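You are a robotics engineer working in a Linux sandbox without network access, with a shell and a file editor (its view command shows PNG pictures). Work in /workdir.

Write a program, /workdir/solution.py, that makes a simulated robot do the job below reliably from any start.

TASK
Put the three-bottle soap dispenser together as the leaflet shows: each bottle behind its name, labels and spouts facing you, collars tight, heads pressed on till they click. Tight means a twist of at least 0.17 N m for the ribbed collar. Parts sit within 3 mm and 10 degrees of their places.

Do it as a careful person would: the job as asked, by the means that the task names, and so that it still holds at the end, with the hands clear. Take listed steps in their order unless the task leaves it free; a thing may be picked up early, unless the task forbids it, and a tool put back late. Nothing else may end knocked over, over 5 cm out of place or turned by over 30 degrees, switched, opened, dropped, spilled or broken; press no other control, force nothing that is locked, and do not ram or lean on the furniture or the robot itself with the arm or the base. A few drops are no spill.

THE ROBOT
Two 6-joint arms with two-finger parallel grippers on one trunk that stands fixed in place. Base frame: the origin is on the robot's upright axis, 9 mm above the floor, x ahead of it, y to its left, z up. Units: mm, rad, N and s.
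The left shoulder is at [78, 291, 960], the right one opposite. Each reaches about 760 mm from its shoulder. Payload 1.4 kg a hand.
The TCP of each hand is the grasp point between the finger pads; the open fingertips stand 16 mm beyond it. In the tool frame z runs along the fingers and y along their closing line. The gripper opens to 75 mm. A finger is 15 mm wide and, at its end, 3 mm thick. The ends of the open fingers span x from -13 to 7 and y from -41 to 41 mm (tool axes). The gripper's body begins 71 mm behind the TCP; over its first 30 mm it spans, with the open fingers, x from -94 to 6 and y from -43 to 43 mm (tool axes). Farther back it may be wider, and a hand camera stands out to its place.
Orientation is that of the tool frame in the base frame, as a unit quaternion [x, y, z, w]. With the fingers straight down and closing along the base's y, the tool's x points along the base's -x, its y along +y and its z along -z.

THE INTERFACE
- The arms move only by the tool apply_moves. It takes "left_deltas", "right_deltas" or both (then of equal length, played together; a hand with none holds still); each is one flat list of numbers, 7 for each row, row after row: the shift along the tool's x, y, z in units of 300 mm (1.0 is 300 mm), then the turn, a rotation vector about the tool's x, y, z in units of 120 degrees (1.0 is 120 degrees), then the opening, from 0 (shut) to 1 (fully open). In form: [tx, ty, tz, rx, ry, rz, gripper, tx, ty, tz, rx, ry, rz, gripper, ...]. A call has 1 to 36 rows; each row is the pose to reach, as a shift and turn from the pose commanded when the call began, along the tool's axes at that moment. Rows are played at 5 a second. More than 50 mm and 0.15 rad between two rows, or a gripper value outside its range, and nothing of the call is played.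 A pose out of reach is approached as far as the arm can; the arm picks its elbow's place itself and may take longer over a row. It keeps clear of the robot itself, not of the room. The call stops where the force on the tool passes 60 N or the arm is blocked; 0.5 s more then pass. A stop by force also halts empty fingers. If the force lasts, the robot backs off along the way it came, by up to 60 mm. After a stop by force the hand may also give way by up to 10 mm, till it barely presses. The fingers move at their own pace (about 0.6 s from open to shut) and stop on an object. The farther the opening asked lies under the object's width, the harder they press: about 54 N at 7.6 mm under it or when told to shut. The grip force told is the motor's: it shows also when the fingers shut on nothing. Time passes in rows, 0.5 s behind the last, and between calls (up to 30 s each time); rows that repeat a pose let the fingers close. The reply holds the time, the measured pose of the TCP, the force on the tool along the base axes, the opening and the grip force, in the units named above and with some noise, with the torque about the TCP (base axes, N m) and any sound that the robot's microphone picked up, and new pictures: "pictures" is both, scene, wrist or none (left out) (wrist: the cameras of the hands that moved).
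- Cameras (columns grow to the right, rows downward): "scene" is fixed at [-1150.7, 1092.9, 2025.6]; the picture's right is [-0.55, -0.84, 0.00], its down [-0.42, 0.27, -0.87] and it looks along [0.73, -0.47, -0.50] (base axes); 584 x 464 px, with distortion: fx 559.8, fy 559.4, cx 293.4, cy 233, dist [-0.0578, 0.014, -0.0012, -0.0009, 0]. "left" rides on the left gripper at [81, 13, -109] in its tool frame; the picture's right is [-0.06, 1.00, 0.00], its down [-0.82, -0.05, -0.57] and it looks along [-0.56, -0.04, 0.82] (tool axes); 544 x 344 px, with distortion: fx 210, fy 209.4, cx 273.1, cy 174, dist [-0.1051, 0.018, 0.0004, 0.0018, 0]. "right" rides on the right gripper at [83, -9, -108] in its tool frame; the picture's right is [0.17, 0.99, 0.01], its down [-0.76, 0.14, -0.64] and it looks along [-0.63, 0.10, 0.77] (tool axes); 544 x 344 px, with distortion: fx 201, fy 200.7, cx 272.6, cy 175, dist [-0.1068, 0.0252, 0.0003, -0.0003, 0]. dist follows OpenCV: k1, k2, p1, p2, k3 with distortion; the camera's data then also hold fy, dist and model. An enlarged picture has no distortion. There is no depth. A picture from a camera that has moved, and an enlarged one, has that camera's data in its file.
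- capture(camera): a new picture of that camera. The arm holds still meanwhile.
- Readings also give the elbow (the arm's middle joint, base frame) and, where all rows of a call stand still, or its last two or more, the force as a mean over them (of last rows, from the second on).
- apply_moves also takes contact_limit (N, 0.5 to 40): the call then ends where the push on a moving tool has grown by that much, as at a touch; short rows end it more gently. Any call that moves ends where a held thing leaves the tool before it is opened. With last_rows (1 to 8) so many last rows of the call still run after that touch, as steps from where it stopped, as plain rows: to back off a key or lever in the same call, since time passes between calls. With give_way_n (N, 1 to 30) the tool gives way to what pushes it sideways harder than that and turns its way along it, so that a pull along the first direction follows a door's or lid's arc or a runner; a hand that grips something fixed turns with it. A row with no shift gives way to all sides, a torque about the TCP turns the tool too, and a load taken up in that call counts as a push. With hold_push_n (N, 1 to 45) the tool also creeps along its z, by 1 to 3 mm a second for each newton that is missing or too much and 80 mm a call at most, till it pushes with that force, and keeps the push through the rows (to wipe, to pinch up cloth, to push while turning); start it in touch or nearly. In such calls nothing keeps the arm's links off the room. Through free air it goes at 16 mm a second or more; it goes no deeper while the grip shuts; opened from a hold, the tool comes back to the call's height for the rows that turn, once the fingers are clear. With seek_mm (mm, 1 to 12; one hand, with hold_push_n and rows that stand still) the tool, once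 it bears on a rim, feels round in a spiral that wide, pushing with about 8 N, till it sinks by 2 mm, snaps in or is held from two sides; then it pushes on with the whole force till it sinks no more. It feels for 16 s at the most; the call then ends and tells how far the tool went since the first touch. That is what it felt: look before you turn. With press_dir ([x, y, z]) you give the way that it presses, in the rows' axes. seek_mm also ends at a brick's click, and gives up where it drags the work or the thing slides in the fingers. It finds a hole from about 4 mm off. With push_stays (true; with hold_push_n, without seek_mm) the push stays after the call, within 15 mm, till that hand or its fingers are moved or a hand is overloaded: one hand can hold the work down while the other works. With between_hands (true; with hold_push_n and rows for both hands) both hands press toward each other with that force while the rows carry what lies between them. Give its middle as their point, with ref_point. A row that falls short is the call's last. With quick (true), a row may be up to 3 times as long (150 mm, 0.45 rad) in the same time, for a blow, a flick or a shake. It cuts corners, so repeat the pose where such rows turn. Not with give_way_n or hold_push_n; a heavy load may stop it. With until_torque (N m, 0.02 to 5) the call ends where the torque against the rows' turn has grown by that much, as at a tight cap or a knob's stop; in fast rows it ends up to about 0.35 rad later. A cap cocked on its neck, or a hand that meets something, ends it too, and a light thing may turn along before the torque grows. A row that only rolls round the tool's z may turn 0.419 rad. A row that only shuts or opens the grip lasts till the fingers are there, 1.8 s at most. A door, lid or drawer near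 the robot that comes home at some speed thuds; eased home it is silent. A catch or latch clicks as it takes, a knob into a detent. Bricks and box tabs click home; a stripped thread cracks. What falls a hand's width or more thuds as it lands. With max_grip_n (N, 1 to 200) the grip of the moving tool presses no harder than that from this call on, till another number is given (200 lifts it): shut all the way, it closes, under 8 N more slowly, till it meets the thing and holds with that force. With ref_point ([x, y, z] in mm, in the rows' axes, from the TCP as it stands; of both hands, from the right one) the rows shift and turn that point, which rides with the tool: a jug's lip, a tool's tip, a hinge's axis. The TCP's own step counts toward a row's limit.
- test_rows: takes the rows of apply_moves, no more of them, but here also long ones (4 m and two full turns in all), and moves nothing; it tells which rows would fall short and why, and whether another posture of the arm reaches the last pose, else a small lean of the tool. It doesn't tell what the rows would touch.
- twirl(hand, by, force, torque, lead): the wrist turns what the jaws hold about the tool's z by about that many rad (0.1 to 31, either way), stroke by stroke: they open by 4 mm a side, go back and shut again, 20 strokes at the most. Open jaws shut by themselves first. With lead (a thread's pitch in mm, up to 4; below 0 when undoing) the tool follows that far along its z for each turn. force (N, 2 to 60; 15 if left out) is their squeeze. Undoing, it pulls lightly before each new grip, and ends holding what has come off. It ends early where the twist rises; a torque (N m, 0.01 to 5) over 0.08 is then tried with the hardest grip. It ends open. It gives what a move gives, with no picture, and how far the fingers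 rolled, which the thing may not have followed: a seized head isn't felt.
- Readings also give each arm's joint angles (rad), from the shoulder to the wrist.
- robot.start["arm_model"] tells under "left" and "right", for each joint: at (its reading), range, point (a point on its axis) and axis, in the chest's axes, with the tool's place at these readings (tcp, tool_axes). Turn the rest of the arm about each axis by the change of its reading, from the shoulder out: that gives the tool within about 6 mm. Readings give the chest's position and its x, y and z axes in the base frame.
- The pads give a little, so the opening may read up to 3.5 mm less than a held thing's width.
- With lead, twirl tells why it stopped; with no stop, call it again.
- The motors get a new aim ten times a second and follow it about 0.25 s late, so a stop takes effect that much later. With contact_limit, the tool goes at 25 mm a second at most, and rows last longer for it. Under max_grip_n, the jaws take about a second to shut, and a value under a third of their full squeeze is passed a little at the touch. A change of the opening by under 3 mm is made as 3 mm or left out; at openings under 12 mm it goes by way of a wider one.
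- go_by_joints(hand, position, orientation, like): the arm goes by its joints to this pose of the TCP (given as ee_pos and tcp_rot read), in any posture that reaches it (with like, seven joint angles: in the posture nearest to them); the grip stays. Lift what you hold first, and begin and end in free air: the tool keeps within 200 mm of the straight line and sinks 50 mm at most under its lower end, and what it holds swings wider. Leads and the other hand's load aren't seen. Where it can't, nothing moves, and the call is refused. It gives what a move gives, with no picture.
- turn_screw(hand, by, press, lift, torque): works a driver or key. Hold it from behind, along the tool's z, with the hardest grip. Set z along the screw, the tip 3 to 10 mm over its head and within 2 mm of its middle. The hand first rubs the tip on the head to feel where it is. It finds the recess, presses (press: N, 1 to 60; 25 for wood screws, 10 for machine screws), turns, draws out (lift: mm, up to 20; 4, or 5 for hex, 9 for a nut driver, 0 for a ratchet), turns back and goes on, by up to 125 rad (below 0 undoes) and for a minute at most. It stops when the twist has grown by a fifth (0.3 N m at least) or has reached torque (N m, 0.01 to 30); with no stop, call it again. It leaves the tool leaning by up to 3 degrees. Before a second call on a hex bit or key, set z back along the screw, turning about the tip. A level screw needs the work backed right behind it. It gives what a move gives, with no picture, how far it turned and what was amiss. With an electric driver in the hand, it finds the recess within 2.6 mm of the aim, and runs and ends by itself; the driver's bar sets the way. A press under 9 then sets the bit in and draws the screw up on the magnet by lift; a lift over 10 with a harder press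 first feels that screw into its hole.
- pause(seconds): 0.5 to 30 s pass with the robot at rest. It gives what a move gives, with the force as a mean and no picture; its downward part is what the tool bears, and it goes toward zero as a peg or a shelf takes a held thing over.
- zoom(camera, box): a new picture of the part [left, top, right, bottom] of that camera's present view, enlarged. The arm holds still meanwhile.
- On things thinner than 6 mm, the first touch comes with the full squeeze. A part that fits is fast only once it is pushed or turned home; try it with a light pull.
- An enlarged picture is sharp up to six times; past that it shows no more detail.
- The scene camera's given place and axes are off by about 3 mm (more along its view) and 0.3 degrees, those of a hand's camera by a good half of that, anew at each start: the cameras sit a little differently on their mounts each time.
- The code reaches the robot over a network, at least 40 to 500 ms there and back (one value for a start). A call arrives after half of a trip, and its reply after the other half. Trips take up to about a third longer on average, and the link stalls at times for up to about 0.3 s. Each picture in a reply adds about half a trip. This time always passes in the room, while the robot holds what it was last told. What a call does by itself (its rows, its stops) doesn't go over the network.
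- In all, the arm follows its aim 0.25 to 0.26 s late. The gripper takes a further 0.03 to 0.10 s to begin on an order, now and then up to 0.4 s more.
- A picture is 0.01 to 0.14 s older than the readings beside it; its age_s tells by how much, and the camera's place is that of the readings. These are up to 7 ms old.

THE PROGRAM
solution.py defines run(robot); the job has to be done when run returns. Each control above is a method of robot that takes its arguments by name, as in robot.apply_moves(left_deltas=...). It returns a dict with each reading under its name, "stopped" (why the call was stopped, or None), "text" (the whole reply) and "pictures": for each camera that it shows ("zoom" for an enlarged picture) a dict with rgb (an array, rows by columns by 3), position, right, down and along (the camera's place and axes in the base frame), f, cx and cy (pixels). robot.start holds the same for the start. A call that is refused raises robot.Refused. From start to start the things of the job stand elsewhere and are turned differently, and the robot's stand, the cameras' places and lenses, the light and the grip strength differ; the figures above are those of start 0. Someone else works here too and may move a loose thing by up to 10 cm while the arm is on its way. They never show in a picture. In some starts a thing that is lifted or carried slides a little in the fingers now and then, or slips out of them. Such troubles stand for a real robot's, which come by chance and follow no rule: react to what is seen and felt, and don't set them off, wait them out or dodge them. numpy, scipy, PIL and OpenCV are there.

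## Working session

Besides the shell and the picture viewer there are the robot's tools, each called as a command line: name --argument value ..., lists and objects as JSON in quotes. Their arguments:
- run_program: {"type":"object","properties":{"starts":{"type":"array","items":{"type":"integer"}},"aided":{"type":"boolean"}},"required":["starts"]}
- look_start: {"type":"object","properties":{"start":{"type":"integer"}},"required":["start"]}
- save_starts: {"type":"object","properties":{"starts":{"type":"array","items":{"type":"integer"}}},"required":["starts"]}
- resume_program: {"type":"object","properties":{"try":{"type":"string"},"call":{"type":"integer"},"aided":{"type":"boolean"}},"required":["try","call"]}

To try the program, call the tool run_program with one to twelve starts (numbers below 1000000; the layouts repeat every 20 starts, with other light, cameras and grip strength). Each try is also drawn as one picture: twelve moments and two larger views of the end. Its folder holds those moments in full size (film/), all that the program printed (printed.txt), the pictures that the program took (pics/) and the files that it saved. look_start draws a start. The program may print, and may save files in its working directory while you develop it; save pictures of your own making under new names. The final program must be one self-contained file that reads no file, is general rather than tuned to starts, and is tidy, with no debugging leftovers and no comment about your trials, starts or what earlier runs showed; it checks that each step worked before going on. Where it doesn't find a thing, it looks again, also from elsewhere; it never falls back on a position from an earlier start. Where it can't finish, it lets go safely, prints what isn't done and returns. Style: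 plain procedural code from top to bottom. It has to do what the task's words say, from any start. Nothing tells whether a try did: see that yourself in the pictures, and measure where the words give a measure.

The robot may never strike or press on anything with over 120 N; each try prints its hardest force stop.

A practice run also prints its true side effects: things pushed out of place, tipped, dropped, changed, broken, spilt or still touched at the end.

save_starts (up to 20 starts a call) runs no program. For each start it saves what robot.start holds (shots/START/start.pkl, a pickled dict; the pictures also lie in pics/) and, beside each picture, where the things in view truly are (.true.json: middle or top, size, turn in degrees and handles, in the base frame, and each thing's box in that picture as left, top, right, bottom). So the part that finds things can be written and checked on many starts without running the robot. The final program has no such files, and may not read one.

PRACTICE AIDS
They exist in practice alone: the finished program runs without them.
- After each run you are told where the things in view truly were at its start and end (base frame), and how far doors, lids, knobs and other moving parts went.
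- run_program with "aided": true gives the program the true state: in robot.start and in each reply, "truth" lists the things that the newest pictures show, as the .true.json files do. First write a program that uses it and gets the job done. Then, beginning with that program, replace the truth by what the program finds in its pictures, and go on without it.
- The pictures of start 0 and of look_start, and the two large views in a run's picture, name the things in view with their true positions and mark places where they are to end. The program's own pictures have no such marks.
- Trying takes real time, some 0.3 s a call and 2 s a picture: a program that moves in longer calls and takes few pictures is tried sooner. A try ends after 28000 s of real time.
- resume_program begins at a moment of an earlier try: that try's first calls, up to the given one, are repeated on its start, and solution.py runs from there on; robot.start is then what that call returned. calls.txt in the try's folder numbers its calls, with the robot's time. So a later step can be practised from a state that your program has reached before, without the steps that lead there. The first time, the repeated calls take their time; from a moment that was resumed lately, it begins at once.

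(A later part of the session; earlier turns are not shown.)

run_program --starts '[1021,1024,1026,1027,1028,1029,1030,1032,1033,1035,1037,1038]'

```text
start 1021: the program ran to its end; ended at 1511 s after 709 calls; force stops 0; side effects: none; picture: runs/023_start1021/film.png
truly, at the start (base frame, mm): square shampoo bottle middle [471.0, 337.0, 812.0], turned 96.0 degrees; pump stem middle [575.0, -284.0, 824.0], turned 160.0 degrees; square conditioner bottle middle [457.0, 252.0, 812.0], turned -13.0 degrees; pump stem middle [570.0, -329.0, 824.0], turned 140.0 degrees; square body soap bottle middle [448.0, 173.0, 812.0], turned 87.0 degrees; pump stem middle [565.0, -374.0, 824.0], turned -61.0 degrees; neck plate middle [637.0, 222.0, 768.0], turned -78.0 degrees; ribbed collar middle [451.0, -264.0, 762.0], turned 3.0 degrees; pump head middle [368.0, -235.0, 764.0], turned 2.0 degrees; ribbed collar middle [438.0, -308.0, 762.0], turned -143.0 degrees; pump head middle [369.0, -311.0, 764.0], turned -8.0 degrees; ribbed collar middle [432.0, -407.0, 762.0], turned 19.0 degrees; pump head middle [353.0, -373.0, 764.0], turned -95.0 degrees; dispenser holder middle [498.0, -36.0, 816.0], turned -96.0 degrees; dispenser kit board middle [498.0, -36.0, 802.0], turned -96.0 degrees
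truly, at the end (base frame, mm): square shampoo bottle middle [505.0, 28.0, 825.0], turned -96.0 degrees; pump stem middle [506.0, 28.0, 848.0], turned -170.0 degrees; square conditioner bottle middle [498.0, -37.0, 825.0], turned -97.0 degrees; pump stem middle [497.0, -38.0, 848.0], turned 171.0 degrees; square body soap bottle middle [491.0, -100.0, 825.0], turned -97.0 degrees; pump stem middle [491.0, -100.0, 848.0], turned -60.0 degrees; neck plate middle [498.0, -37.0, 865.0], turned -97.0 degrees; ribbed collar middle [505.0, 28.0, 880.0], turned 59.0 degrees; pump head middle [496.0, 29.0, 913.0], turned -97.0 degrees; ribbed collar middle [498.0, -37.0, 880.0], turned -78.0 degrees; pump head middle [487.0, -36.0, 913.0], turned -97.0 degrees; ribbed collar middle [491.0, -100.0, 880.0], turned 125.0 degrees; pump head middle [482.0, -99.0, 913.0], turned -96.0 degrees
The dispenser is put together.

start 1024: the program ran to its end; ended at 1507 s after 706 calls; force stops 0; side effects: none; picture: runs/023_start1024/film.png
truly, at the start (base frame, mm): square shampoo bottle middle [386.0, 415.0, 805.0], turned -134.0 degrees; pump stem middle [586.0, -150.0, 817.0], turned 123.0 degrees; square conditioner bottle middle [393.0, 325.0, 805.0], turned 175.0 degrees; pump stem middle [589.0, -195.0, 817.0], turned 115.0 degrees; square body soap bottle middle [406.0, 246.0, 805.0], turned -106.0 degrees; pump stem middle [591.0, -240.0, 817.0], turned 3.0 degrees; neck plate middle [563.0, 360.0, 761.0], turned 82.0 degrees; ribbed collar middle [454.0, -125.0, 755.0], turned -149.0 degrees; pump head middle [376.0, -106.0, 757.0], turned 63.0 degrees; ribbed collar middle [486.0, -176.0, 755.0], turned 0.0 degrees; pump head middle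 [402.0, -184.0, 757.0], turned 120.0 degrees; ribbed collar middle [469.0, -253.0, 755.0], turned 21.0 degrees; pump head middle [408.0, -255.0, 757.0], turned 10.0 degrees; dispenser holder middle [469.0, 80.0, 808.0], turned -87.0 degrees; dispenser kit board middle [469.0, 80.0, 795.0], turned -87.0 degrees
truly, at the end (base frame, mm): square shampoo bottle middle [465.0, 145.0, 818.0], turned -86.0 degrees; pump stem middle [465.0, 145.0, 841.0], turned 110.0 degrees; square conditioner bottle middle [469.0, 81.0, 818.0], turned -87.0 degrees; pump stem middle [468.0, 82.0, 841.0], turned 116.0 degrees; square body soap bottle middle [473.0, 17.0, 818.0], turned -87.0 degrees; pump stem middle [474.0, 17.0, 841.0], turned 35.0 degrees; neck plate middle [469.0, 80.0, 857.0], turned -87.0 degrees; ribbed collar middle [465.0, 145.0, 872.0], turned 162.0 degrees; pump head middle [455.0, 145.0, 905.0], turned -87.0 degrees; ribbed collar middle [469.0, 81.0, 872.0], turned -52.0 degrees; pump head middle [459.0, 81.0, 906.0], turned -86.0 degrees; ribbed collar middle [473.0, 17.0, 872.0], turned -18.0 degrees; pump head middle [464.0, 16.0, 906.0], turned -86.0 degrees
The dispenser is put together.

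start 1026: the program ran to its end; ended at 1640 s after 703 calls; force stops 0; side effects: none; picture: runs/023_start1026/film.png
truly, at the start (base frame, mm): square shampoo bottle middle [413.0, 365.0, 812.0], turned -71.0 degrees; pump stem middle [671.0, -118.0, 825.0], turned -7.0 degrees; square conditioner bottle middle [366.0, 434.0, 812.0], turned -138.0 degrees; pump stem middle [682.0, -165.0, 825.0], turned 144.0 degrees; square body soap bottle middle [424.0, 286.0, 812.0], turned 169.0 degrees; pump stem middle [692.0, -212.0, 825.0], turned 165.0 degrees; neck plate middle [557.0, 407.0, 766.0], turned -94.0 degrees; ribbed collar middle [563.0, -95.0, 759.0], turned 3.0 degrees; pump head middle [463.0, -128.0, 761.0], turned -118.0 degrees; ribbed collar middle [572.0, -209.0, 759.0], turned -90.0 degrees; pump head middle [471.0, -185.0, 761.0], turned 148.0 degrees; ribbed collar middle [558.0, -270.0, 759.0], turned 80.0 degrees; pump head middle [494.0, -258.0, 761.0], turned 2.0 degrees; dispenser holder middle [509.0, 103.0, 816.0], turned -77.0 degrees; dispenser kit board middle [509.0, 103.0, 802.0], turned -77.0 degrees
truly, at the end (base frame, mm): square shampoo bottle middle [495.0, 169.0, 826.0], turned -78.0 degrees; pump stem middle [494.0, 170.0, 850.0], turned 22.0 degrees; square conditioner bottle middle [509.0, 103.0, 826.0], turned -79.0 degrees; pump stem middle [509.0, 104.0, 850.0], turned 169.0 degrees; square body soap bottle middle [524.0, 37.0, 826.0], turned -79.0 degrees; pump stem middle [523.0, 37.0, 850.0], turned -169.0 degrees; neck plate middle [510.0, 103.0, 867.0], turned 103.0 degrees; ribbed collar middle [495.0, 169.0, 884.0], turned 130.0 degrees; pump head middle [484.0, 168.0, 919.0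], turned -77.0 degrees; ribbed collar middle [509.0, 103.0, 884.0], turned 73.0 degrees; pump head middle [499.0, 102.0, 919.0], turned -79.0 degrees; ribbed collar middle [524.0, 37.0, 884.0], turned -115.0 degrees; pump head middle [513.0, 35.0, 919.0], turned -77.0 degrees
The dispenser is put together.

start 1027: the program ran to its end; ended at 1539 s after 664 calls; force stops 0; side effects: none; picture: runs/023_start1027/film.png
truly, at the start (base frame, mm): square shampoo bottle middle [330.0, 525.0, 806.0], turned -55.0 degrees; pump stem middle [616.0, -53.0, 818.0], turned 52.0 degrees; square conditioner bottle middle [341.0, 423.0, 806.0], turned 146.0 degrees; pump stem middle [624.0, -98.0, 818.0], turned -122.0 degrees; square body soap bottle middle [385.0, 326.0, 806.0], turned 88.0 degrees; pump stem middle [632.0, -143.0, 818.0], turned -57.0 degrees; neck plate middle [528.0, 458.0, 762.0], turned -68.0 degrees; ribbed collar middle [486.0, -59.0, 755.0], turned -133.0 degrees; pump head middle [396.0, -74.0, 758.0], turned 144.0 degrees; ribbed collar middle [497.0, -108.0, 755.0], turned 146.0 degrees; pump head middle [449.0, -135.0, 758.0], turned 125.0 degrees; ribbed collar middle [537.0, -172.0, 755.0], turned 136.0 degrees; pump head middle [449.0, -202.0, 758.0], turned -125.0 degrees; dispenser holder middle [471.0, 165.0, 809.0], turned -80.0 degrees; dispenser kit board middle [471.0, 165.0, 796.0], turned -80.0 degrees
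truly, at the end (base frame, mm): square shampoo bottle middle [460.0, 228.0, 819.0], turned -82.0 degrees; pump stem middle [460.0, 229.0, 843.0], turned 110.0 degrees; square conditioner bottle middle [471.0, 165.0, 819.0], turned -80.0 degrees; pump stem middle [471.0, 165.0, 843.0], turned -101.0 degrees; square body soap bottle middle [482.0, 101.0, 819.0], turned -81.0 degrees; pump stem middle [483.0, 102.0, 843.0], turned -42.0 degrees; neck plate middle [471.0, 165.0, 859.0], turned -80.0 degrees; ribbed collar middle [460.0, 228.0, 874.0], turned 121.0 degrees; pump head middle [461.0, 163.0, 908.0], turned -80.0 degrees; ribbed collar middle [471.0, 165.0, 874.0], turned 52.0 degrees; pump head middle [450.0, 227.0, 908.0], turned -80.0 degrees; ribbed collar middle [482.0, 101.0, 874.0], turned 32.0 degrees; pump head middle [473.0, 100.0, 908.0], turned -80.0 degrees
Trouble with the middle head: the head isn't where it was
The dispenser is put together.

start 1028: the program ran to its end; ended at 1872 s after 799 calls; force stops 0; side effects: none; picture: runs/023_start1028/film.png
truly, at the start (base frame, mm): square shampoo bottle middle [511.0, 342.0, 802.0], turned 147.0 degrees; pump stem middle [614.0, -175.0, 815.0], turned -170.0 degrees; square conditioner bottle middle [510.0, 464.0, 802.0], turned 156.0 degrees; pump stem middle [610.0, -222.0, 815.0], turned 59.0 degrees; square body soap bottle middle [474.0, 246.0, 802.0], turned -157.0 degrees; pump stem middle [605.0, -268.0, 815.0], turned 124.0 degrees; neck plate middle [667.0, 346.0, 758.0], turned 104.0 degrees; ribbed collar middle [495.0, -122.0, 751.0], turned -28.0 degrees; pump head middle [441.0, -162.0, 754.0], turned 160.0 degrees; ribbed collar middle [504.0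, -207.0, 751.0], turned 103.0 degrees; pump head middle [407.0, -220.0, 754.0], turned 132.0 degrees; ribbed collar middle [467.0, -283.0, 751.0], turned -71.0 degrees; pump head middle [392.0, -272.0, 754.0], turned 28.0 degrees; dispenser holder middle [532.0, 78.0, 806.0], turned -96.0 degrees; dispenser kit board middle [532.0, 78.0, 793.0], turned -96.0 degrees
truly, at the end (base frame, mm): square shampoo bottle middle [538.0, 144.0, 816.0], turned -96.0 degrees; pump stem middle [539.0, 144.0, 840.0], turned -163.0 degrees; square conditioner bottle middle [532.0, 79.0, 816.0], turned -96.0 degrees; pump stem middle [533.0, 78.0, 840.0], turned 95.0 degrees; square body soap bottle middle [525.0, 13.0, 816.0], turned -96.0 degrees; pump stem middle [525.0, 13.0, 840.0], turned 164.0 degrees; neck plate middle [532.0, 78.0, 857.0], turned 84.0 degrees; ribbed collar middle [538.0, 144.0, 872.0], turned 122.0 degrees; pump head middle [529.0, 145.0, 907.0], turned -97.0 degrees; ribbed collar middle [532.0, 79.0, 872.0], turned -76.0 degrees; pump head middle [522.0, 79.0, 907.0], turned -96.0 degrees; ribbed collar middle [525.0, 13.0, 872.0], turned 138.0 degrees; pump head middle [515.0, 14.0, 907.0], turned -94.0 degrees
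Trouble with the middle bottle: the bottle's label isn't in front
The dispenser is put together.

start 1029: the program ran to its end; ended at 1328 s after 605 calls; force stops 0; side effects: none; picture: runs/023_start1029/film.png
truly, at the start (base frame, mm): square shampoo bottle middle [136.0, 578.0, 814.0], turned 1.0 degrees; pump stem middle [565.0, 225.0, 826.0], turned 23.0 degrees; square conditioner bottle middle [85.0, 665.0, 814.0], turned -29.0 degrees; pump stem middle [589.0, 185.0, 826.0], turned -54.0 degrees; square body soap bottle middle [186.0, 511.0, 814.0], turned -31.0 degrees; pump stem middle [613.0, 145.0, 826.0], turned -84.0 degrees; neck plate middle [296.0, 676.0, 769.0], turned -78.0 degrees; ribbed collar middle [459.0, 198.0, 762.0], turned -41.0 degrees; pump head middle [358.0, 146.0, 764.0], turned -175.0 degrees; ribbed collar middle [497.0, 142.0, 762.0], turned -171.0 degrees; pump head middle [398.0, 85.0, 764.0], turned -39.0 degrees; ribbed collar middle [502.0, 40.0, 762.0], turned 98.0 degrees; pump head middle [445.0, -16.0, 764.0], turned 91.0 degrees; dispenser holder middle [345.0, 379.0, 817.0], turned -59.0 degrees; dispenser kit board middle [345.0, 379.0, 804.0], turned -59.0 degrees
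truly, at the end (base frame, mm): square shampoo bottle middle [311.0, 436.0, 827.0], turned -60.0 degrees; pump stem middle [311.0, 435.0, 851.0], turned 19.0 degrees; square conditioner bottle middle [346.0, 379.0, 827.0], turned -59.0 degrees; pump stem middle [346.0, 380.0, 851.0], turned -58.0 degrees; square body soap bottle middle [380.0, 323.0, 827.0], turned -60.0 degrees; pump stem middle [379.0, 323.0, 851.0], turned -115.0 degrees; neck plate middle [346.0, 380.0, 868.0], turned 121.0 degrees; ribbed collar middle [311.0, 436.0, 884.0], turned 164.0 degrees; pump head middle [302.0, 430.0, 918.0], turned -59.0 degrees; ribbed collar middle [346.0, 379.0, 884.0], turned 26.0 degrees; pump head middle [337.0, 375.0, 918.0], turned -59.0 degrees; ribbed collar middle [380.0, 323.0, 884.0], turned -86.0 degrees; pump head middle [371.0, 317.0, 918.0], turned -55.0 degrees; dispenser holder middle [345.0, 379.0, 817.0], turned -59.0 degrees; dispenser kit board middle [345.0, 379.0, 804.0], turned -59.0 degrees
Trouble with the left collar: the collar isn't where it was
The dispenser is put together.

start 1030: the program ran to its end; ended at 1507 s after 640 calls; force stops 0; side effects: none; picture: runs/023_start1030/film.png
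truly, at the start (base frame, mm): square shampoo bottle middle [438.0, 264.0, 804.0], turned 174.0 degrees; pump stem middle [585.0, -159.0, 816.0], turned 68.0 degrees; square conditioner bottle middle [484.0, 351.0, 804.0], turned 52.0 degrees; pump stem middle [580.0, -205.0, 816.0], turned -96.0 degrees; square body soap bottle middle [469.0, 452.0, 804.0], turned 112.0 degrees; pump stem middle [576.0, -250.0, 816.0], turned 139.0 degrees; neck plate middle [645.0, 353.0, 760.0], turned 91.0 degrees; ribbed collar middle [469.0, -128.0, 754.0], turned -171.0 degrees; pump head middle [377.0, -133.0, 756.0], turned 45.0 degrees; ribbed collar middle [481.0, -182.0, 754.0], turned 110.0 degrees; pump head middle [374.0, -201.0, 756.0], turned -94.0 degrees; ribbed collar middle [448.0, -241.0, 754.0], turned -8.0 degrees; pump head middle [373.0, -271.0, 756.0], turned -111.0 degrees
truly, at the end (base frame, mm): square shampoo bottle middle [511.0, 152.0, 817.0], turned -96.0 degrees; pump stem middle [510.0, 152.0, 841.0], turned 91.0 degrees; square conditioner bottle middle [505.0, 89.0, 817.0], turned -96.0 degrees; pump stem middle [504.0, 89.0, 841.0], turned -66.0 degrees; square body soap bottle middle [498.0, 24.0, 817.0], turned -97.0 degrees; pump stem middle [498.0, 24.0, 841.0], turned 166.0 degrees; neck plate middle [505.0, 88.0, 857.0], turned 84.0 degrees; ribbed collar middle [511.0, 152.0, 872.0], turned 31.0 degrees; pump head middle [501.0, 153.0, 905.0], turned -97.0 degrees; ribbed collar middle [505.0, 89.0, 872.0], turned -16.0 degrees; pump head middle [494.0, 90.0, 905.0], turned -95.0 degrees; ribbed collar middle [498.0, 24.0, 872.0], turned -113.0 degrees; pump head middle [488.0, 25.0, 905.0], turned -96.0 degrees
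The dispenser is put together.

start 1032: the program ran to its end; ended at 1628 s after 638 calls; force stops 0; side effects: none; picture: runs/023_start1032/film.png
truly, at the start (base frame, mm): square shampoo bottle middle [442.0, 409.0, 798.0], turned -2.0 degrees; pump stem middle [576.0, -177.0, 810.0], turned 13.0 degrees; square conditioner bottle middle [438.0, 274.0, 798.0], turned -53.0 degrees; pump stem middle [576.0, -222.0, 810.0], turned -127.0 degrees; square body soap bottle middle [431.0, 346.0, 798.0], turned -8.0 degrees; pump stem middle [575.0, -267.0, 810.0], turned 167.0 degrees; neck plate middle [590.0, 334.0, 755.0], turned 103.0 degrees; ribbed collar middle [457.0, -164.0, 748.0], turned -35.0 degrees; pump head middle [380.0, -167.0, 750.0], turned -60.0 degrees; ribbed collar middle [472.0, -222.0, 748.0], turned 2.0 degrees; pump head middle [363.0, -237.0, 750.0], turned 1.0 degrees; ribbed collar middle [445.0, -282.0, 748.0], turned -32.0 degrees; pump head middle [387.0, -293.0, 750.0], turned -81.0 degrees; dispenser holder middle [474.0, 63.0, 802.0], turned -91.0 degrees; dispenser kit board middle [474.0, 63.0, 789.0], turned -91.0 degrees
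truly, at the end (base frame, mm): square shampoo bottle middle [475.0, 127.0, 811.0], turned -92.0 degrees; pump stem middle [476.0, 127.0, 835.0], turned 51.0 degrees; square conditioner bottle middle [475.0, 63.0, 811.0], turned -91.0 degrees; pump stem middle [475.0, 64.0, 835.0], turned -91.0 degrees; square body soap bottle middle [474.0, -1.0, 811.0], turned -91.0 degrees; pump stem middle [473.0, -1.0, 835.0], turned -151.0 degrees; neck plate middle [475.0, 63.0, 851.0], turned 89.0 degrees; ribbed collar middle [475.0, 127.0, 867.0], turned 145.0 degrees; pump head middle [466.0, 127.0, 900.0], turned -90.0 degrees; ribbed collar middle [475.0, 63.0, 867.0], turned -153.0 degrees; pump head middle [465.0, 64.0, 900.0], turned -91.0 degrees; ribbed collar middle [474.0, -1.0, 867.0], turned 158.0 degrees; pump head middle [463.0, -1.0, 900.0], turned -90.0 degrees
The dispenser is put together.

start 1033: the program ran to its end; ended at 1467 s after 626 calls; force stops 0; side effects: none; picture: runs/023_start1033/film.png
truly, at the start (base frame, mm): square shampoo bottle middle [378.0, 392.0, 803.0], turned 71.0 degrees; pump stem middle [631.0, -4.0, 816.0], turned -72.0 degrees; square conditioner bottle middle [362.0, 497.0, 803.0], turned -161.0 degrees; pump stem middle [639.0, -51.0, 816.0], turned -151.0 degrees; square body soap bottle middle [389.0, 590.0, 803.0], turned -132.0 degrees; pump stem middle [646.0, -98.0, 816.0], turned 46.0 degrees; neck plate middle [553.0, 525.0, 757.0], turned 89.0 degrees; ribbed collar middle [509.0, 21.0, 751.0], turned -41.0 degrees; pump head middle [415.0, -24.0, 753.0], turned -118.0 degrees; ribbed collar middle [532.0, -90.0, 751.0], turned 95.0 degrees; pump head middle [441.0, -74.0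, 753.0], turned 52.0 degrees; ribbed collar middle [510.0, -133.0, 751.0], turned -162.0 degrees; pump head middle [444.0, -138.0, 753.0], turned 21.0 degrees; dispenser holder middle [485.0, 227.0, 807.0], turned -81.0 degrees; dispenser kit board middle [485.0, 227.0, 793.0], turned -81.0 degrees
truly, at the end (base frame, mm): square shampoo bottle middle [474.0, 295.0, 817.0], turned -81.0 degrees; pump stem middle [473.0, 295.0, 842.0], turned -3.0 degrees; square conditioner bottle middle [485.0, 228.0, 817.0], turned -82.0 degrees; pump stem middle [484.0, 228.0, 842.0], turned -93.0 degrees; square body soap bottle middle [495.0, 161.0, 817.0], turned -83.0 degrees; pump stem middle [495.0, 161.0, 842.0], turned 49.0 degrees; neck plate middle [485.0, 228.0, 859.0], turned -81.0 degrees; ribbed collar middle [474.0, 295.0, 875.0], turned -127.0 degrees; pump head middle [463.0, 293.0, 910.0], turned -81.0 degrees; ribbed collar middle [485.0, 228.0, 875.0], turned 9.0 degrees; pump head middle [474.0, 227.0, 910.0], turned -82.0 degrees; ribbed collar middle [495.0, 161.0, 875.0], turned 142.0 degrees; pump head middle [484.0, 160.0, 910.0], turned -81.0 degrees; dispenser holder middle [485.0, 227.0, 807.0], turned -81.0 degrees; dispenser kit board middle [485.0, 227.0, 793.0], turned -81.0 degrees
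The dispenser is put together.

start 1035: the program ran to its end; ended at 1616 s after 657 calls; force stops 0; side effects: none; picture: runs/023_start1035/film.png
truly, at the start (base frame, mm): square shampoo bottle middle [483.0, 256.0, 800.0], turned 135.0 degrees; pump stem middle [559.0, -180.0, 812.0], turned -83.0 degrees; square conditioner bottle middle [535.0, 350.0, 800.0], turned -49.0 degrees; pump stem middle [548.0, -223.0, 812.0], turned 20.0 degrees; square body soap bottle middle [544.0, 445.0, 800.0], turned -57.0 degrees; pump stem middle [538.0, -267.0, 812.0], turned 98.0 degrees; neck plate middle [678.0, 309.0, 757.0], turned 66.0 degrees; ribbed collar middle [426.0, -127.0, 751.0], turned -33.0 degrees; pump head middle [361.0, -97.0, 753.0], turned 53.0 degrees; ribbed collar middle [414.0, -202.0, 751.0], turned 16.0 degrees; pump head middle [351.0, -202.0, 753.0], turned 178.0 degrees; ribbed collar middle [413.0, -253.0, 751.0], turned -161.0 degrees; pump head middle [310.0, -275.0, 753.0], turned 163.0 degrees
truly, at the end (base frame, mm): square shampoo bottle middle [529.0, 135.0, 814.0], turned -104.0 degrees; pump stem middle [529.0, 136.0, 837.0], turned -74.0 degrees; square conditioner bottle middle [514.0, 73.0, 814.0], turned -105.0 degrees; pump stem middle [515.0, 74.0, 837.0], turned 38.0 degrees; square body soap bottle middle [500.0, 12.0, 814.0], turned -104.0 degrees; pump stem middle [499.0, 12.0, 837.0], turned 133.0 degrees; neck plate middle [514.0, 73.0, 853.0], turned 76.0 degrees; ribbed collar middle [529.0, 135.0, 868.0], turned -159.0 degrees; pump head middle [519.0, 138.0, 901.0], turned -104.0 degrees; ribbed collar middle [514.0, 73.0, 868.0], turned -180.0 degrees; pump head middle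 [505.0, 76.0, 901.0], turned -104.0 degrees; ribbed collar middle [500.0, 12.0, 868.0], turned 14.0 degrees; pump head middle [490.0, 15.0, 901.0], turned -104.0 degrees
The dispenser is put together.

start 1037: the program ran to its end; ended at 1281 s after 572 calls; force stops 0; side effects: none; picture: runs/023_start1037/film.png
truly, at the start (base frame, mm): square shampoo bottle middle [64.0, 589.0, 800.0], turned -166.0 degrees; pump stem middle [559.0, 311.0, 813.0], turned 129.0 degrees; square conditioner bottle middle [127.0, 519.0, 800.0], turned -68.0 degrees; pump stem middle [590.0, 276.0, 813.0], turned -117.0 degrees; square body soap bottle middle [37.0, 666.0, 800.0], turned -166.0 degrees; pump stem middle [622.0, 240.0, 813.0], turned -72.0 degrees; neck plate middle [204.0, 710.0, 755.0], turned 132.0 degrees; ribbed collar middle [447.0, 246.0, 748.0], turned 134.0 degrees; pump head middle [397.0, 180.0, 750.0], turned -141.0 degrees; ribbed collar middle [487.0, 198.0, 748.0], turned 56.0 degrees; pump head middle [437.0, 153.0, 750.0], turned 179.0 degrees; ribbed collar middle [575.0, 142.0, 748.0], turned 42.0 degrees; pump head middle [489.0, 65.0, 750.0], turned 132.0 degrees; dispenser holder middle [311.0, 425.0, 804.0], turned -48.0 degrees; dispenser kit board middle [311.0, 425.0, 790.0], turned -48.0 degrees; dispenser leaflet middle [543.0, 662.0, 865.0], turned -45.0 degrees
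truly, at the end (base frame, mm): square shampoo bottle middle [266.0, 476.0, 814.0], turned -49.0 degrees; pump stem middle [266.0, 475.0, 839.0], turned -143.0 degrees; square conditioner bottle middle [311.0, 425.0, 814.0], turned -48.0 degrees; pump stem middle [310.0, 424.0, 839.0], turned -22.0 degrees; square body soap bottle middle [355.0, 375.0, 814.0], turned -49.0 degrees; pump stem middle [355.0, 375.0, 839.0], turned 32.0 degrees; neck plate middle [311.0, 425.0, 856.0], turned -49.0 degrees; ribbed collar middle [266.0, 476.0, 872.0], turned -103.0 degrees; pump head middle [258.0, 468.0, 907.0], turned -49.0 degrees; ribbed collar middle [311.0, 425.0, 872.0], turned 156.0 degrees; pump head middle [303.0, 417.0, 907.0], turned -48.0 degrees; ribbed collar middle [355.0, 375.0, 872.0], turned 145.0 degrees; pump head middle [347.0, 368.0, 907.0], turned -48.0 degrees; dispenser holder middle [311.0, 426.0, 804.0], turned -48.0 degrees; dispenser kit board middle [311.0, 426.0, 790.0], turned -48.0 degrees; dispenser leaflet middle [543.0, 662.0, 865.0], turned -45.0 degrees
The dispenser is put together.

start 1038: the program ran to its end; ended at 1692 s after 693 calls; force stops 0; side effects: none; picture: runs/023_start1038/film.png
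truly, at the start (base frame, mm): square shampoo bottle middle [437.0, 189.0, 806.0], turned -80.0 degrees; pump stem middle [556.0, -246.0, 818.0], turned 120.0 degrees; square conditioner bottle middle [490.0, 374.0, 806.0], turned 153.0 degrees; pump stem middle [550.0, -291.0, 818.0], turned -161.0 degrees; square body soap bottle middle [444.0, 304.0, 806.0], turned -31.0 degrees; pump stem middle [544.0, -337.0, 818.0], turned -77.0 degrees; neck plate middle [629.0, 271.0, 761.0], turned -114.0 degrees; ribbed collar middle [422.0, -187.0, 755.0], turned -168.0 degrees; pump head middle [369.0, -202.0, 757.0], turned -124.0 degrees; ribbed collar middle [412.0, -277.0, 755.0], turned 38.0 degrees; pump head middle [358.0, -256.0, 757.0], turned 25.0 degrees; ribbed collar middle [408.0, -371.0, 755.0], turned 97.0 degrees; pump head middle [346.0, -353.0, 757.0], turned -11.0 degrees; dispenser holder middle [483.0, 8.0, 809.0], turned -97.0 degrees; dispenser kit board middle [483.0, 8.0, 796.0], turned -97.0 degrees
truly, at the end (base frame, mm): square shampoo bottle middle [492.0, 72.0, 819.0], turned -98.0 degrees; pump stem middle [492.0, 73.0, 843.0], turned 169.0 degrees; square conditioner bottle middle [483.0, 8.0, 819.0], turned -98.0 degrees; pump stem middle [483.0, 8.0, 843.0], turned -130.0 degrees; square body soap bottle middle [474.0, -57.0, 819.0], turned -97.0 degrees; pump stem middle [475.0, -57.0, 843.0], turned -41.0 degrees; neck plate middle [483.0, 8.0, 859.0], turned -97.0 degrees; ribbed collar middle [492.0, 72.0, 875.0], turned 155.0 degrees; pump head middle [482.0, 74.0, 909.0], turned -97.0 degrees; ribbed collar middle [483.0, 8.0, 875.0], turned -2.0 degrees; pump head middle [473.0, 10.0, 909.0], turned -97.0 degrees;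 ribbed collar middle [474.0, -57.0, 875.0], turned 37.0 degrees; pump head middle [465.0, -55.0, 909.0], turned -98.0 degrees
Trouble with the left collar: the collar isn't where it was
The dispenser is put together.
```

View /workdir/runs/023_start1028/film.png

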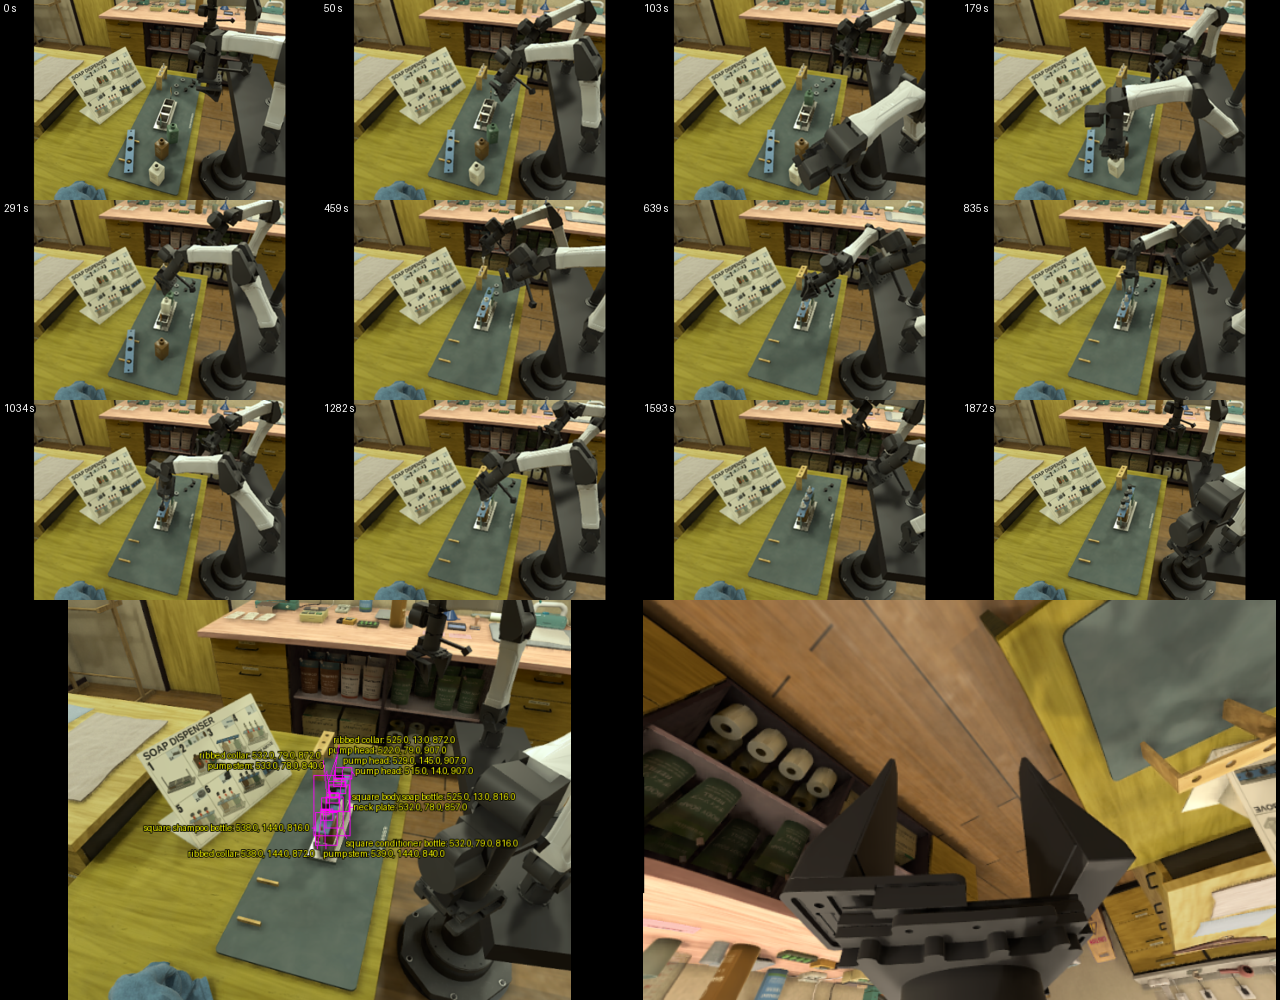

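run_program --starts '[1040,1042,1043,1045,1051,1054,1056,1059]'

```text
start 1040: the program ran to its end; ended at 1389 s after 642 calls; force stops 0; side effects: none; picture: runs/024_start1040/film.png
truly, at the start (base frame, mm): square shampoo bottle middle [453.0, 461.0, 795.0], turned -34.0 degrees; pump stem middle [568.0, -120.0, 807.0], turned 73.0 degrees; square conditioner bottle middle [403.0, 322.0, 795.0], turned 21.0 degrees; pump stem middle [566.0, -165.0, 807.0], turned -64.0 degrees; square body soap bottle middle [450.0, 394.0, 795.0], turned 165.0 degrees; pump stem middle [563.0, -209.0, 807.0], turned -93.0 degrees; neck plate middle [605.0, 389.0, 752.0], turned 84.0 degrees; ribbed collar middle [462.0, -94.0, 746.0], turned 135.0 degrees; pump head middle [378.0, -98.0, 748.0], turned 104.0 degrees; ribbed collar middle [436.0, -191.0, 746.0], turned 60.0 degrees; pump head middle [377.0, -155.0, 748.0], turned -132.0 degrees; ribbed collar middle [471.0, -224.0, 746.0], turned 38.0 degrees; pump head middle [355.0, -223.0, 748.0], turned -155.0 degrees; dispenser holder middle [479.0, 121.0, 799.0], turned -93.0 degrees; dispenser kit board middle [479.0, 121.0, 786.0], turned -93.0 degrees
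truly, at the end (base frame, mm): square shampoo bottle middle [483.0, 185.0, 809.0], turned -95.0 degrees; pump stem middle [483.0, 185.0, 832.0], turned 132.0 degrees; square conditioner bottle middle [479.0, 122.0, 809.0], turned -93.0 degrees; pump stem middle [479.0, 122.0, 832.0], turned -31.0 degrees; square body soap bottle middle [475.0, 58.0, 809.0], turned -93.0 degrees; pump stem middle [476.0, 58.0, 832.0], turned -58.0 degrees; neck plate middle [479.0, 122.0, 848.0], turned 87.0 degrees; ribbed collar middle [483.0, 185.0, 863.0], turned -14.0 degrees; pump head middle [474.0, 186.0, 896.0], turned -93.0 degrees; ribbed collar middle [479.0, 122.0, 863.0], turned -95.0 degrees; pump head middle [469.0, 123.0, 896.0], turned -93.0 degrees; ribbed collar middle [475.0, 58.0, 863.0], turned -108.0 degrees; pump head middle [466.0, 59.0, 896.0], turned -93.0 degrees
The dispenser is put together.

start 1042: the program ran to its end; ended at 1646 s after 760 calls; force stops 0; side effects: none; picture: runs/024_start1042/film.png
truly, at the start (base frame, mm): square shampoo bottle middle [418.0, 348.0, 800.0], turned -176.0 degrees; pump stem middle [657.0, -172.0, 813.0], turned 58.0 degrees; square conditioner bottle middle [460.0, 263.0, 800.0], turned 161.0 degrees; pump stem middle [661.0, -219.0, 813.0], turned 104.0 degrees; square body soap bottle middle [436.0, 442.0, 800.0], turned 129.0 degrees; pump stem middle [666.0, -267.0, 813.0], turned -42.0 degrees; neck plate middle [608.0, 360.0, 755.0], turned 103.0 degrees; ribbed collar middle [533.0, -169.0, 748.0], turned -73.0 degrees; pump head middle [432.0, -174.0, 751.0], turned -60.0 degrees; ribbed collar middle [558.0, -208.0, 748.0], turned -32.0 degrees; pump head middle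 [426.0, -248.0, 751.0], turned -150.0 degrees; ribbed collar middle [542.0, -285.0, 748.0], turned -73.0 degrees; pump head middle [473.0, -326.0, 751.0], turned 128.0 degrees; dispenser holder middle [525.0, 66.0, 804.0], turned -85.0 degrees; dispenser kit board middle [525.0, 66.0, 791.0], turned -85.0 degrees
truly, at the end (base frame, mm): square shampoo bottle middle [518.0, 134.0, 814.0], turned -85.0 degrees; pump stem middle [518.0, 134.0, 839.0], turned 75.0 degrees; square conditioner bottle middle [524.0, 67.0, 814.0], turned -85.0 degrees; pump stem middle [525.0, 67.0, 839.0], turned 152.0 degrees; square body soap bottle middle [531.0, 0.0, 814.0], turned -85.0 degrees; pump stem middle [532.0, 0.0, 839.0], turned 5.0 degrees; neck plate middle [525.0, 66.0, 856.0], turned 95.0 degrees; ribbed collar middle [518.0, 134.0, 872.0], turned -35.0 degrees; pump head middle [508.0, 133.0, 907.0], turned -86.0 degrees; ribbed collar middle [524.0, 67.0, 872.0], turned 17.0 degrees; pump head middle [515.0, 66.0, 907.0], turned -85.0 degrees; ribbed collar middle [531.0, 0.0, 872.0], turned -25.0 degrees; pump head middle [521.0, -1.0, 907.0], turned -85.0 degrees
Trouble with the right bottle: the bottle isn't where it was
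Trouble with the middle collar: the collar isn't where it was
The dispenser is put together.

start 1043: the program ran to its end; ended at 1538 s after 678 calls; force stops 0; side effects: none; picture: runs/024_start1043/film.png
truly, at the start (base frame, mm): square shampoo bottle middle [477.0, 247.0, 809.0], turned 8.0 degrees; pump stem middle [627.0, -177.0, 822.0], turned 120.0 degrees; square conditioner bottle middle [481.0, 432.0, 809.0], turned -102.0 degrees; pump stem middle [625.0, -222.0, 822.0], turned -93.0 degrees; square body soap bottle middle [498.0, 323.0, 809.0], turned 30.0 degrees; pump stem middle [623.0, -267.0, 822.0], turned -146.0 degrees; neck plate middle [650.0, 334.0, 766.0], turned -121.0 degrees; ribbed collar middle [498.0, -136.0, 760.0], turned -35.0 degrees; pump head middle [410.0, -127.0, 762.0], turned -106.0 degrees; ribbed collar middle [522.0, -237.0, 760.0], turned -105.0 degrees; pump head middle [408.0, -216.0, 762.0], turned -85.0 degrees; ribbed collar middle [525.0, -283.0, 760.0], turned 166.0 degrees; pump head middle [428.0, -266.0, 762.0], turned 153.0 degrees; dispenser holder middle [534.0, 64.0, 813.0], turned -93.0 degrees; dispenser kit board middle [534.0, 64.0, 800.0], turned -93.0 degrees
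truly, at the end (base frame, mm): square shampoo bottle middle [537.0, 129.0, 823.0], turned -92.0 degrees; pump stem middle [537.0, 129.0, 846.0], turned 100.0 degrees; square conditioner bottle middle [534.0, 65.0, 823.0], turned -92.0 degrees; pump stem middle [534.0, 65.0, 846.0], turned -50.0 degrees; square body soap bottle middle [531.0, 0.0, 823.0], turned -93.0 degrees; pump stem middle [532.0, 1.0, 846.0], turned -100.0 degrees; neck plate middle [534.0, 65.0, 862.0], turned -92.0 degrees; ribbed collar middle [537.0, 129.0, 877.0], turned -120.0 degrees; pump head middle [528.0, 129.0, 910.0], turned -92.0 degrees; ribbed collar middle [534.0, 65.0, 877.0], turned 130.0 degrees; pump head middle [524.0, 65.0, 910.0], turned -92.0 degrees; ribbed collar middle [531.0, 0.0, 877.0], turned 81.0 degrees; pump head middle [522.0, 2.0, 910.0], turned -94.0 degrees
The dispenser is put together.

start 1045: the program ran to its end; ended at 1289 s after 588 calls; force stops 0; side effects: none; picture: runs/024_start1045/film.png
truly, at the start (base frame, mm): square shampoo bottle middle [325.0, 562.0, 804.0], turned 116.0 degrees; pump stem middle [611.0, 78.0, 817.0], turned -160.0 degrees; square conditioner bottle middle [356.0, 435.0, 804.0], turned -62.0 degrees; pump stem middle [620.0, 32.0, 817.0], turned 74.0 degrees; square body soap bottle middle [309.0, 637.0, 804.0], turned -76.0 degrees; pump stem middle [610.0, -31.0, 816.0], turned 70.0 degrees; neck plate middle [510.0, 588.0, 760.0], turned 117.0 degrees; ribbed collar middle [507.0, 57.0, 753.0], turned -34.0 degrees; pump head middle [440.0, 71.0, 756.0], turned 93.0 degrees; ribbed collar middle [493.0, -12.0, 753.0], turned 88.0 degrees; pump head middle [416.0, 8.0, 756.0],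 turned -151.0 degrees; ribbed collar middle [537.0, -49.0, 753.0], turned 58.0 degrees; pump head middle [437.0, -109.0, 756.0], turned -54.0 degrees; dispenser holder middle [458.0, 296.0, 808.0], turned -79.0 degrees; dispenser kit board middle [458.0, 296.0, 795.0], turned -79.0 degrees
truly, at the end (base frame, mm): square shampoo bottle middle [445.0, 360.0, 818.0], turned -79.0 degrees; pump stem middle [446.0, 360.0, 842.0], turned -95.0 degrees; square conditioner bottle middle [458.0, 296.0, 818.0], turned -80.0 degrees; pump stem middle [458.0, 297.0, 842.0], turned 128.0 degrees; square body soap bottle middle [471.0, 231.0, 818.0], turned -80.0 degrees; pump stem middle [471.0, 231.0, 842.0], turned 126.0 degrees; neck plate middle [458.0, 297.0, 859.0], turned 101.0 degrees; ribbed collar middle [445.0, 360.0, 874.0], turned 134.0 degrees; pump head middle [436.0, 358.0, 909.0], turned -79.0 degrees; ribbed collar middle [458.0, 296.0, 874.0], turned -104.0 degrees; pump head middle [448.0, 295.0, 909.0], turned -79.0 degrees; ribbed collar middle [471.0, 231.0, 874.0], turned -141.0 degrees; pump head middle [461.0, 229.0, 909.0], turned -78.0 degrees; dispenser holder middle [458.0, 296.0, 808.0], turned -79.0 degrees; dispenser kit board middle [458.0, 296.0, 795.0], turned -79.0 degrees
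The dispenser is put together.

start 1051: the program ran to its end; ended at 1608 s after 678 calls; force stops 0; side effects: none; picture: runs/024_start1051/film.png
truly, at the start (base frame, mm): square shampoo bottle middle [494.0, 433.0, 801.0], turned 65.0 degrees; pump stem middle [554.0, -205.0, 814.0], turned -136.0 degrees; square conditioner bottle middle [458.0, 338.0, 801.0], turned -132.0 degrees; pump stem middle [546.0, -250.0, 814.0], turned -48.0 degrees; square body soap bottle middle [439.0, 256.0, 801.0], turned -141.0 degrees; pump stem middle [538.0, -296.0, 814.0], turned 83.0 degrees; neck plate middle [651.0, 308.0, 757.0], turned -105.0 degrees; ribbed collar middle [439.0, -174.0, 750.0], turned -91.0 degrees; pump head middle [374.0, -156.0, 753.0], turned -162.0 degrees; ribbed collar middle [420.0, -225.0, 750.0], turned -107.0 degrees; pump head middle [330.0, -234.0, 753.0], turned 79.0 degrees; ribbed collar middle [394.0, -307.0, 750.0], turned -169.0 degrees; pump head middle [309.0, -309.0, 753.0], turned 61.0 degrees; dispenser holder middle [491.0, 53.0, 805.0], turned -100.0 degrees; dispenser kit board middle [491.0, 53.0, 792.0], turned -100.0 degrees
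truly, at the end (base frame, mm): square shampoo bottle middle [502.0, 117.0, 815.0], turned -101.0 degrees; pump stem middle [502.0, 118.0, 839.0], turned -84.0 degrees; square conditioner bottle middle [491.0, 53.0, 815.0], turned -101.0 degrees; pump stem middle [490.0, 54.0, 839.0], turned -2.0 degrees; square body soap bottle middle [480.0, -12.0, 815.0], turned -101.0 degrees; pump stem middle [480.0, -11.0, 839.0], turned 103.0 degrees; neck plate middle [491.0, 52.0, 855.0], turned -100.0 degrees; ribbed collar middle [502.0, 117.0, 871.0], turned -98.0 degrees; pump head middle [492.0, 120.0, 905.0], turned -101.0 degrees; ribbed collar middle [491.0, 53.0, 871.0], turned -43.0 degrees; pump head middle [481.0, 55.0, 905.0], turned -100.0 degrees; ribbed collar middle [480.0, -12.0, 871.0], turned -96.0 degrees; pump head middle [470.0, -10.0, 905.0], turned -99.0 degrees
The dispenser is put together.

start 1054: the program ran to its end; ended at 1504 s after 702 calls; force stops 0; side effects: none; picture: runs/024_start1054/film.png
truly, at the start (base frame, mm): square shampoo bottle middle [452.0, 312.0, 805.0], turned 78.0 degrees; pump stem middle [633.0, -206.0, 817.0], turned -142.0 degrees; square conditioner bottle middle [447.0, 236.0, 805.0], turned -99.0 degrees; pump stem middle [635.0, -251.0, 817.0], turned -139.0 degrees; square body soap bottle middle [453.0, 386.0, 805.0], turned 176.0 degrees; pump stem middle [637.0, -297.0, 817.0], turned 142.0 degrees; neck plate middle [613.0, 305.0, 761.0], turned 100.0 degrees; ribbed collar middle [525.0, -174.0, 754.0], turned -5.0 degrees; pump head middle [446.0, -189.0, 757.0], turned -138.0 degrees; ribbed collar middle [525.0, -279.0, 754.0], turned -170.0 degrees; pump head middle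 [442.0, -272.0, 757.0], turned 162.0 degrees; ribbed collar middle [505.0, -340.0, 754.0], turned -164.0 degrees; pump head middle [428.0, -357.0, 757.0], turned 26.0 degrees; dispenser holder middle [518.0, 29.0, 809.0], turned -87.0 degrees; dispenser kit board middle [518.0, 29.0, 795.0], turned -87.0 degrees
truly, at the end (base frame, mm): square shampoo bottle middle [515.0, 93.0, 818.0], turned -89.0 degrees; pump stem middle [515.0, 94.0, 842.0], turned -124.0 degrees; square conditioner bottle middle [518.0, 29.0, 818.0], turned -89.0 degrees; pump stem middle [518.0, 28.0, 842.0], turned -112.0 degrees; square body soap bottle middle [521.0, -36.0, 818.0], turned -89.0 degrees; pump stem middle [521.0, -37.0, 842.0], turned 167.0 degrees; neck plate middle [518.0, 28.0, 858.0], turned 92.0 degrees; ribbed collar middle [515.0, 93.0, 873.0], turned -162.0 degrees; pump head middle [505.0, 93.0, 907.0], turned -86.0 degrees; ribbed collar middle [518.0, 29.0, 873.0], turned 43.0 degrees; pump head middle [508.0, 28.0, 907.0], turned -87.0 degrees; ribbed collar middle [521.0, -36.0, 873.0], turned 46.0 degrees; pump head middle [511.0, -37.0, 907.0], turned -87.0 degrees
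The dispenser is put together.

start 1056: the program ran to its end; ended at 1746 s after 712 calls; force stops 0; side effects: none; picture: runs/024_start1056/film.png
truly, at the start (base frame, mm): square shampoo bottle middle [440.0, 211.0, 796.0], turned -173.0 degrees; pump stem middle [606.0, -236.0, 808.0], turned 55.0 degrees; square conditioner bottle middle [447.0, 369.0, 796.0], turned 155.0 degrees; pump stem middle [605.0, -282.0, 808.0], turned 126.0 degrees; square body soap bottle middle [438.0, 276.0, 796.0], turned -167.0 degrees; pump stem middle [604.0, -327.0, 808.0], turned -70.0 degrees; neck plate middle [627.0, 276.0, 753.0], turned 75.0 degrees; ribbed collar middle [502.0, -202.0, 746.0], turned 29.0 degrees; pump head middle [389.0, -182.0, 748.0], turned 154.0 degrees; ribbed collar middle [485.0, -251.0, 746.0], turned -95.0 degrees; pump head middle [408.0, -264.0, 748.0], turned -67.0 degrees; ribbed collar middle [479.0, -378.0, 746.0], turned -4.0 degrees; pump head middle [379.0, -375.0, 748.0], turned 104.0 degrees
truly, at the end (base frame, mm): square shampoo bottle middle [509.0, 69.0, 809.0], turned -93.0 degrees; pump stem middle [510.0, 69.0, 833.0], turned 132.0 degrees; square conditioner bottle middle [507.0, 4.0, 809.0], turned -92.0 degrees; pump stem middle [508.0, 4.0, 833.0], turned 155.0 degrees; square body soap bottle middle [506.0, -60.0, 809.0], turned -91.0 degrees; pump stem middle [505.0, -60.0, 833.0], turned -47.0 degrees; neck plate middle [507.0, 5.0, 849.0], turned 89.0 degrees; ribbed collar middle [509.0, 69.0, 864.0], turned 180.0 degrees; pump head middle [500.0, 69.0, 898.0], turned -90.0 degrees; ribbed collar middle [507.0, 4.0, 864.0], turned 56.0 degrees; pump head middle [498.0, 4.0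, 898.0], turned -91.0 degrees; ribbed collar middle [506.0, -60.0, 864.0], turned 160.0 degrees; pump head middle [495.0, -60.0, 898.0], turned -92.0 degrees
The dispenser is put together.

start 1059: the program ran to its end; ended at 1468 s after 675 calls; force stops 0; side effects: none; picture: runs/024_start1059/film.png
truly, at the start (base frame, mm): square shampoo bottle middle [412.0, 238.0, 817.0], turned 168.0 degrees; pump stem middle [588.0, -212.0, 830.0], turned -104.0 degrees; square conditioner bottle middle [418.0, 315.0, 817.0], turned -79.0 degrees; pump stem middle [587.0, -260.0, 830.0], turned 179.0 degrees; square body soap bottle middle [390.0, 388.0, 817.0], turned 37.0 degrees; pump stem middle [587.0, -307.0, 830.0], turned 172.0 degrees; neck plate middle [603.0, 328.0, 771.0], turned 87.0 degrees; ribbed collar middle [469.0, -204.0, 764.0], turned -7.0 degrees; pump head middle [372.0, -196.0, 767.0], turned -68.0 degrees; ribbed collar middle [436.0, -257.0, 764.0], turned -112.0 degrees; pump head middle [360.0, -255.0, 767.0], turned 103.0 degrees; ribbed collar middle [479.0, -309.0, 764.0], turned -139.0 degrees; pump head middle [386.0, -311.0, 767.0], turned 171.0 degrees; dispenser holder middle [481.0, 39.0, 821.0], turned -91.0 degrees; dispenser kit board middle [481.0, 39.0, 807.0], turned -91.0 degrees
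truly, at the end (base frame, mm): square shampoo bottle middle [481.0, 107.0, 831.0], turned -91.0 degrees; pump stem middle [481.0, 107.0, 855.0], turned -68.0 degrees; square conditioner bottle middle [480.0, 39.0, 831.0], turned -92.0 degrees; pump stem middle [480.0, 40.0, 855.0], turned -147.0 degrees; square body soap bottle middle [480.0, -28.0, 831.0], turned -92.0 degrees; pump stem middle [479.0, -28.0, 855.0], turned -170.0 degrees; neck plate middle [481.0, 39.0, 872.0], turned 89.0 degrees; ribbed collar middle [481.0, 107.0, 888.0], turned -179.0 degrees; pump head middle [471.0, 107.0, 923.0], turned -90.0 degrees; ribbed collar middle [480.0, 39.0, 888.0], turned -3.0 degrees; pump head middle [470.0, 40.0, 923.0], turned -90.0 degrees; ribbed collar middle [480.0, -28.0, 888.0], turned 18.0 degrees; pump head middle [469.0, -28.0, 923.0], turned -91.0 degrees
The dispenser is put together.
```

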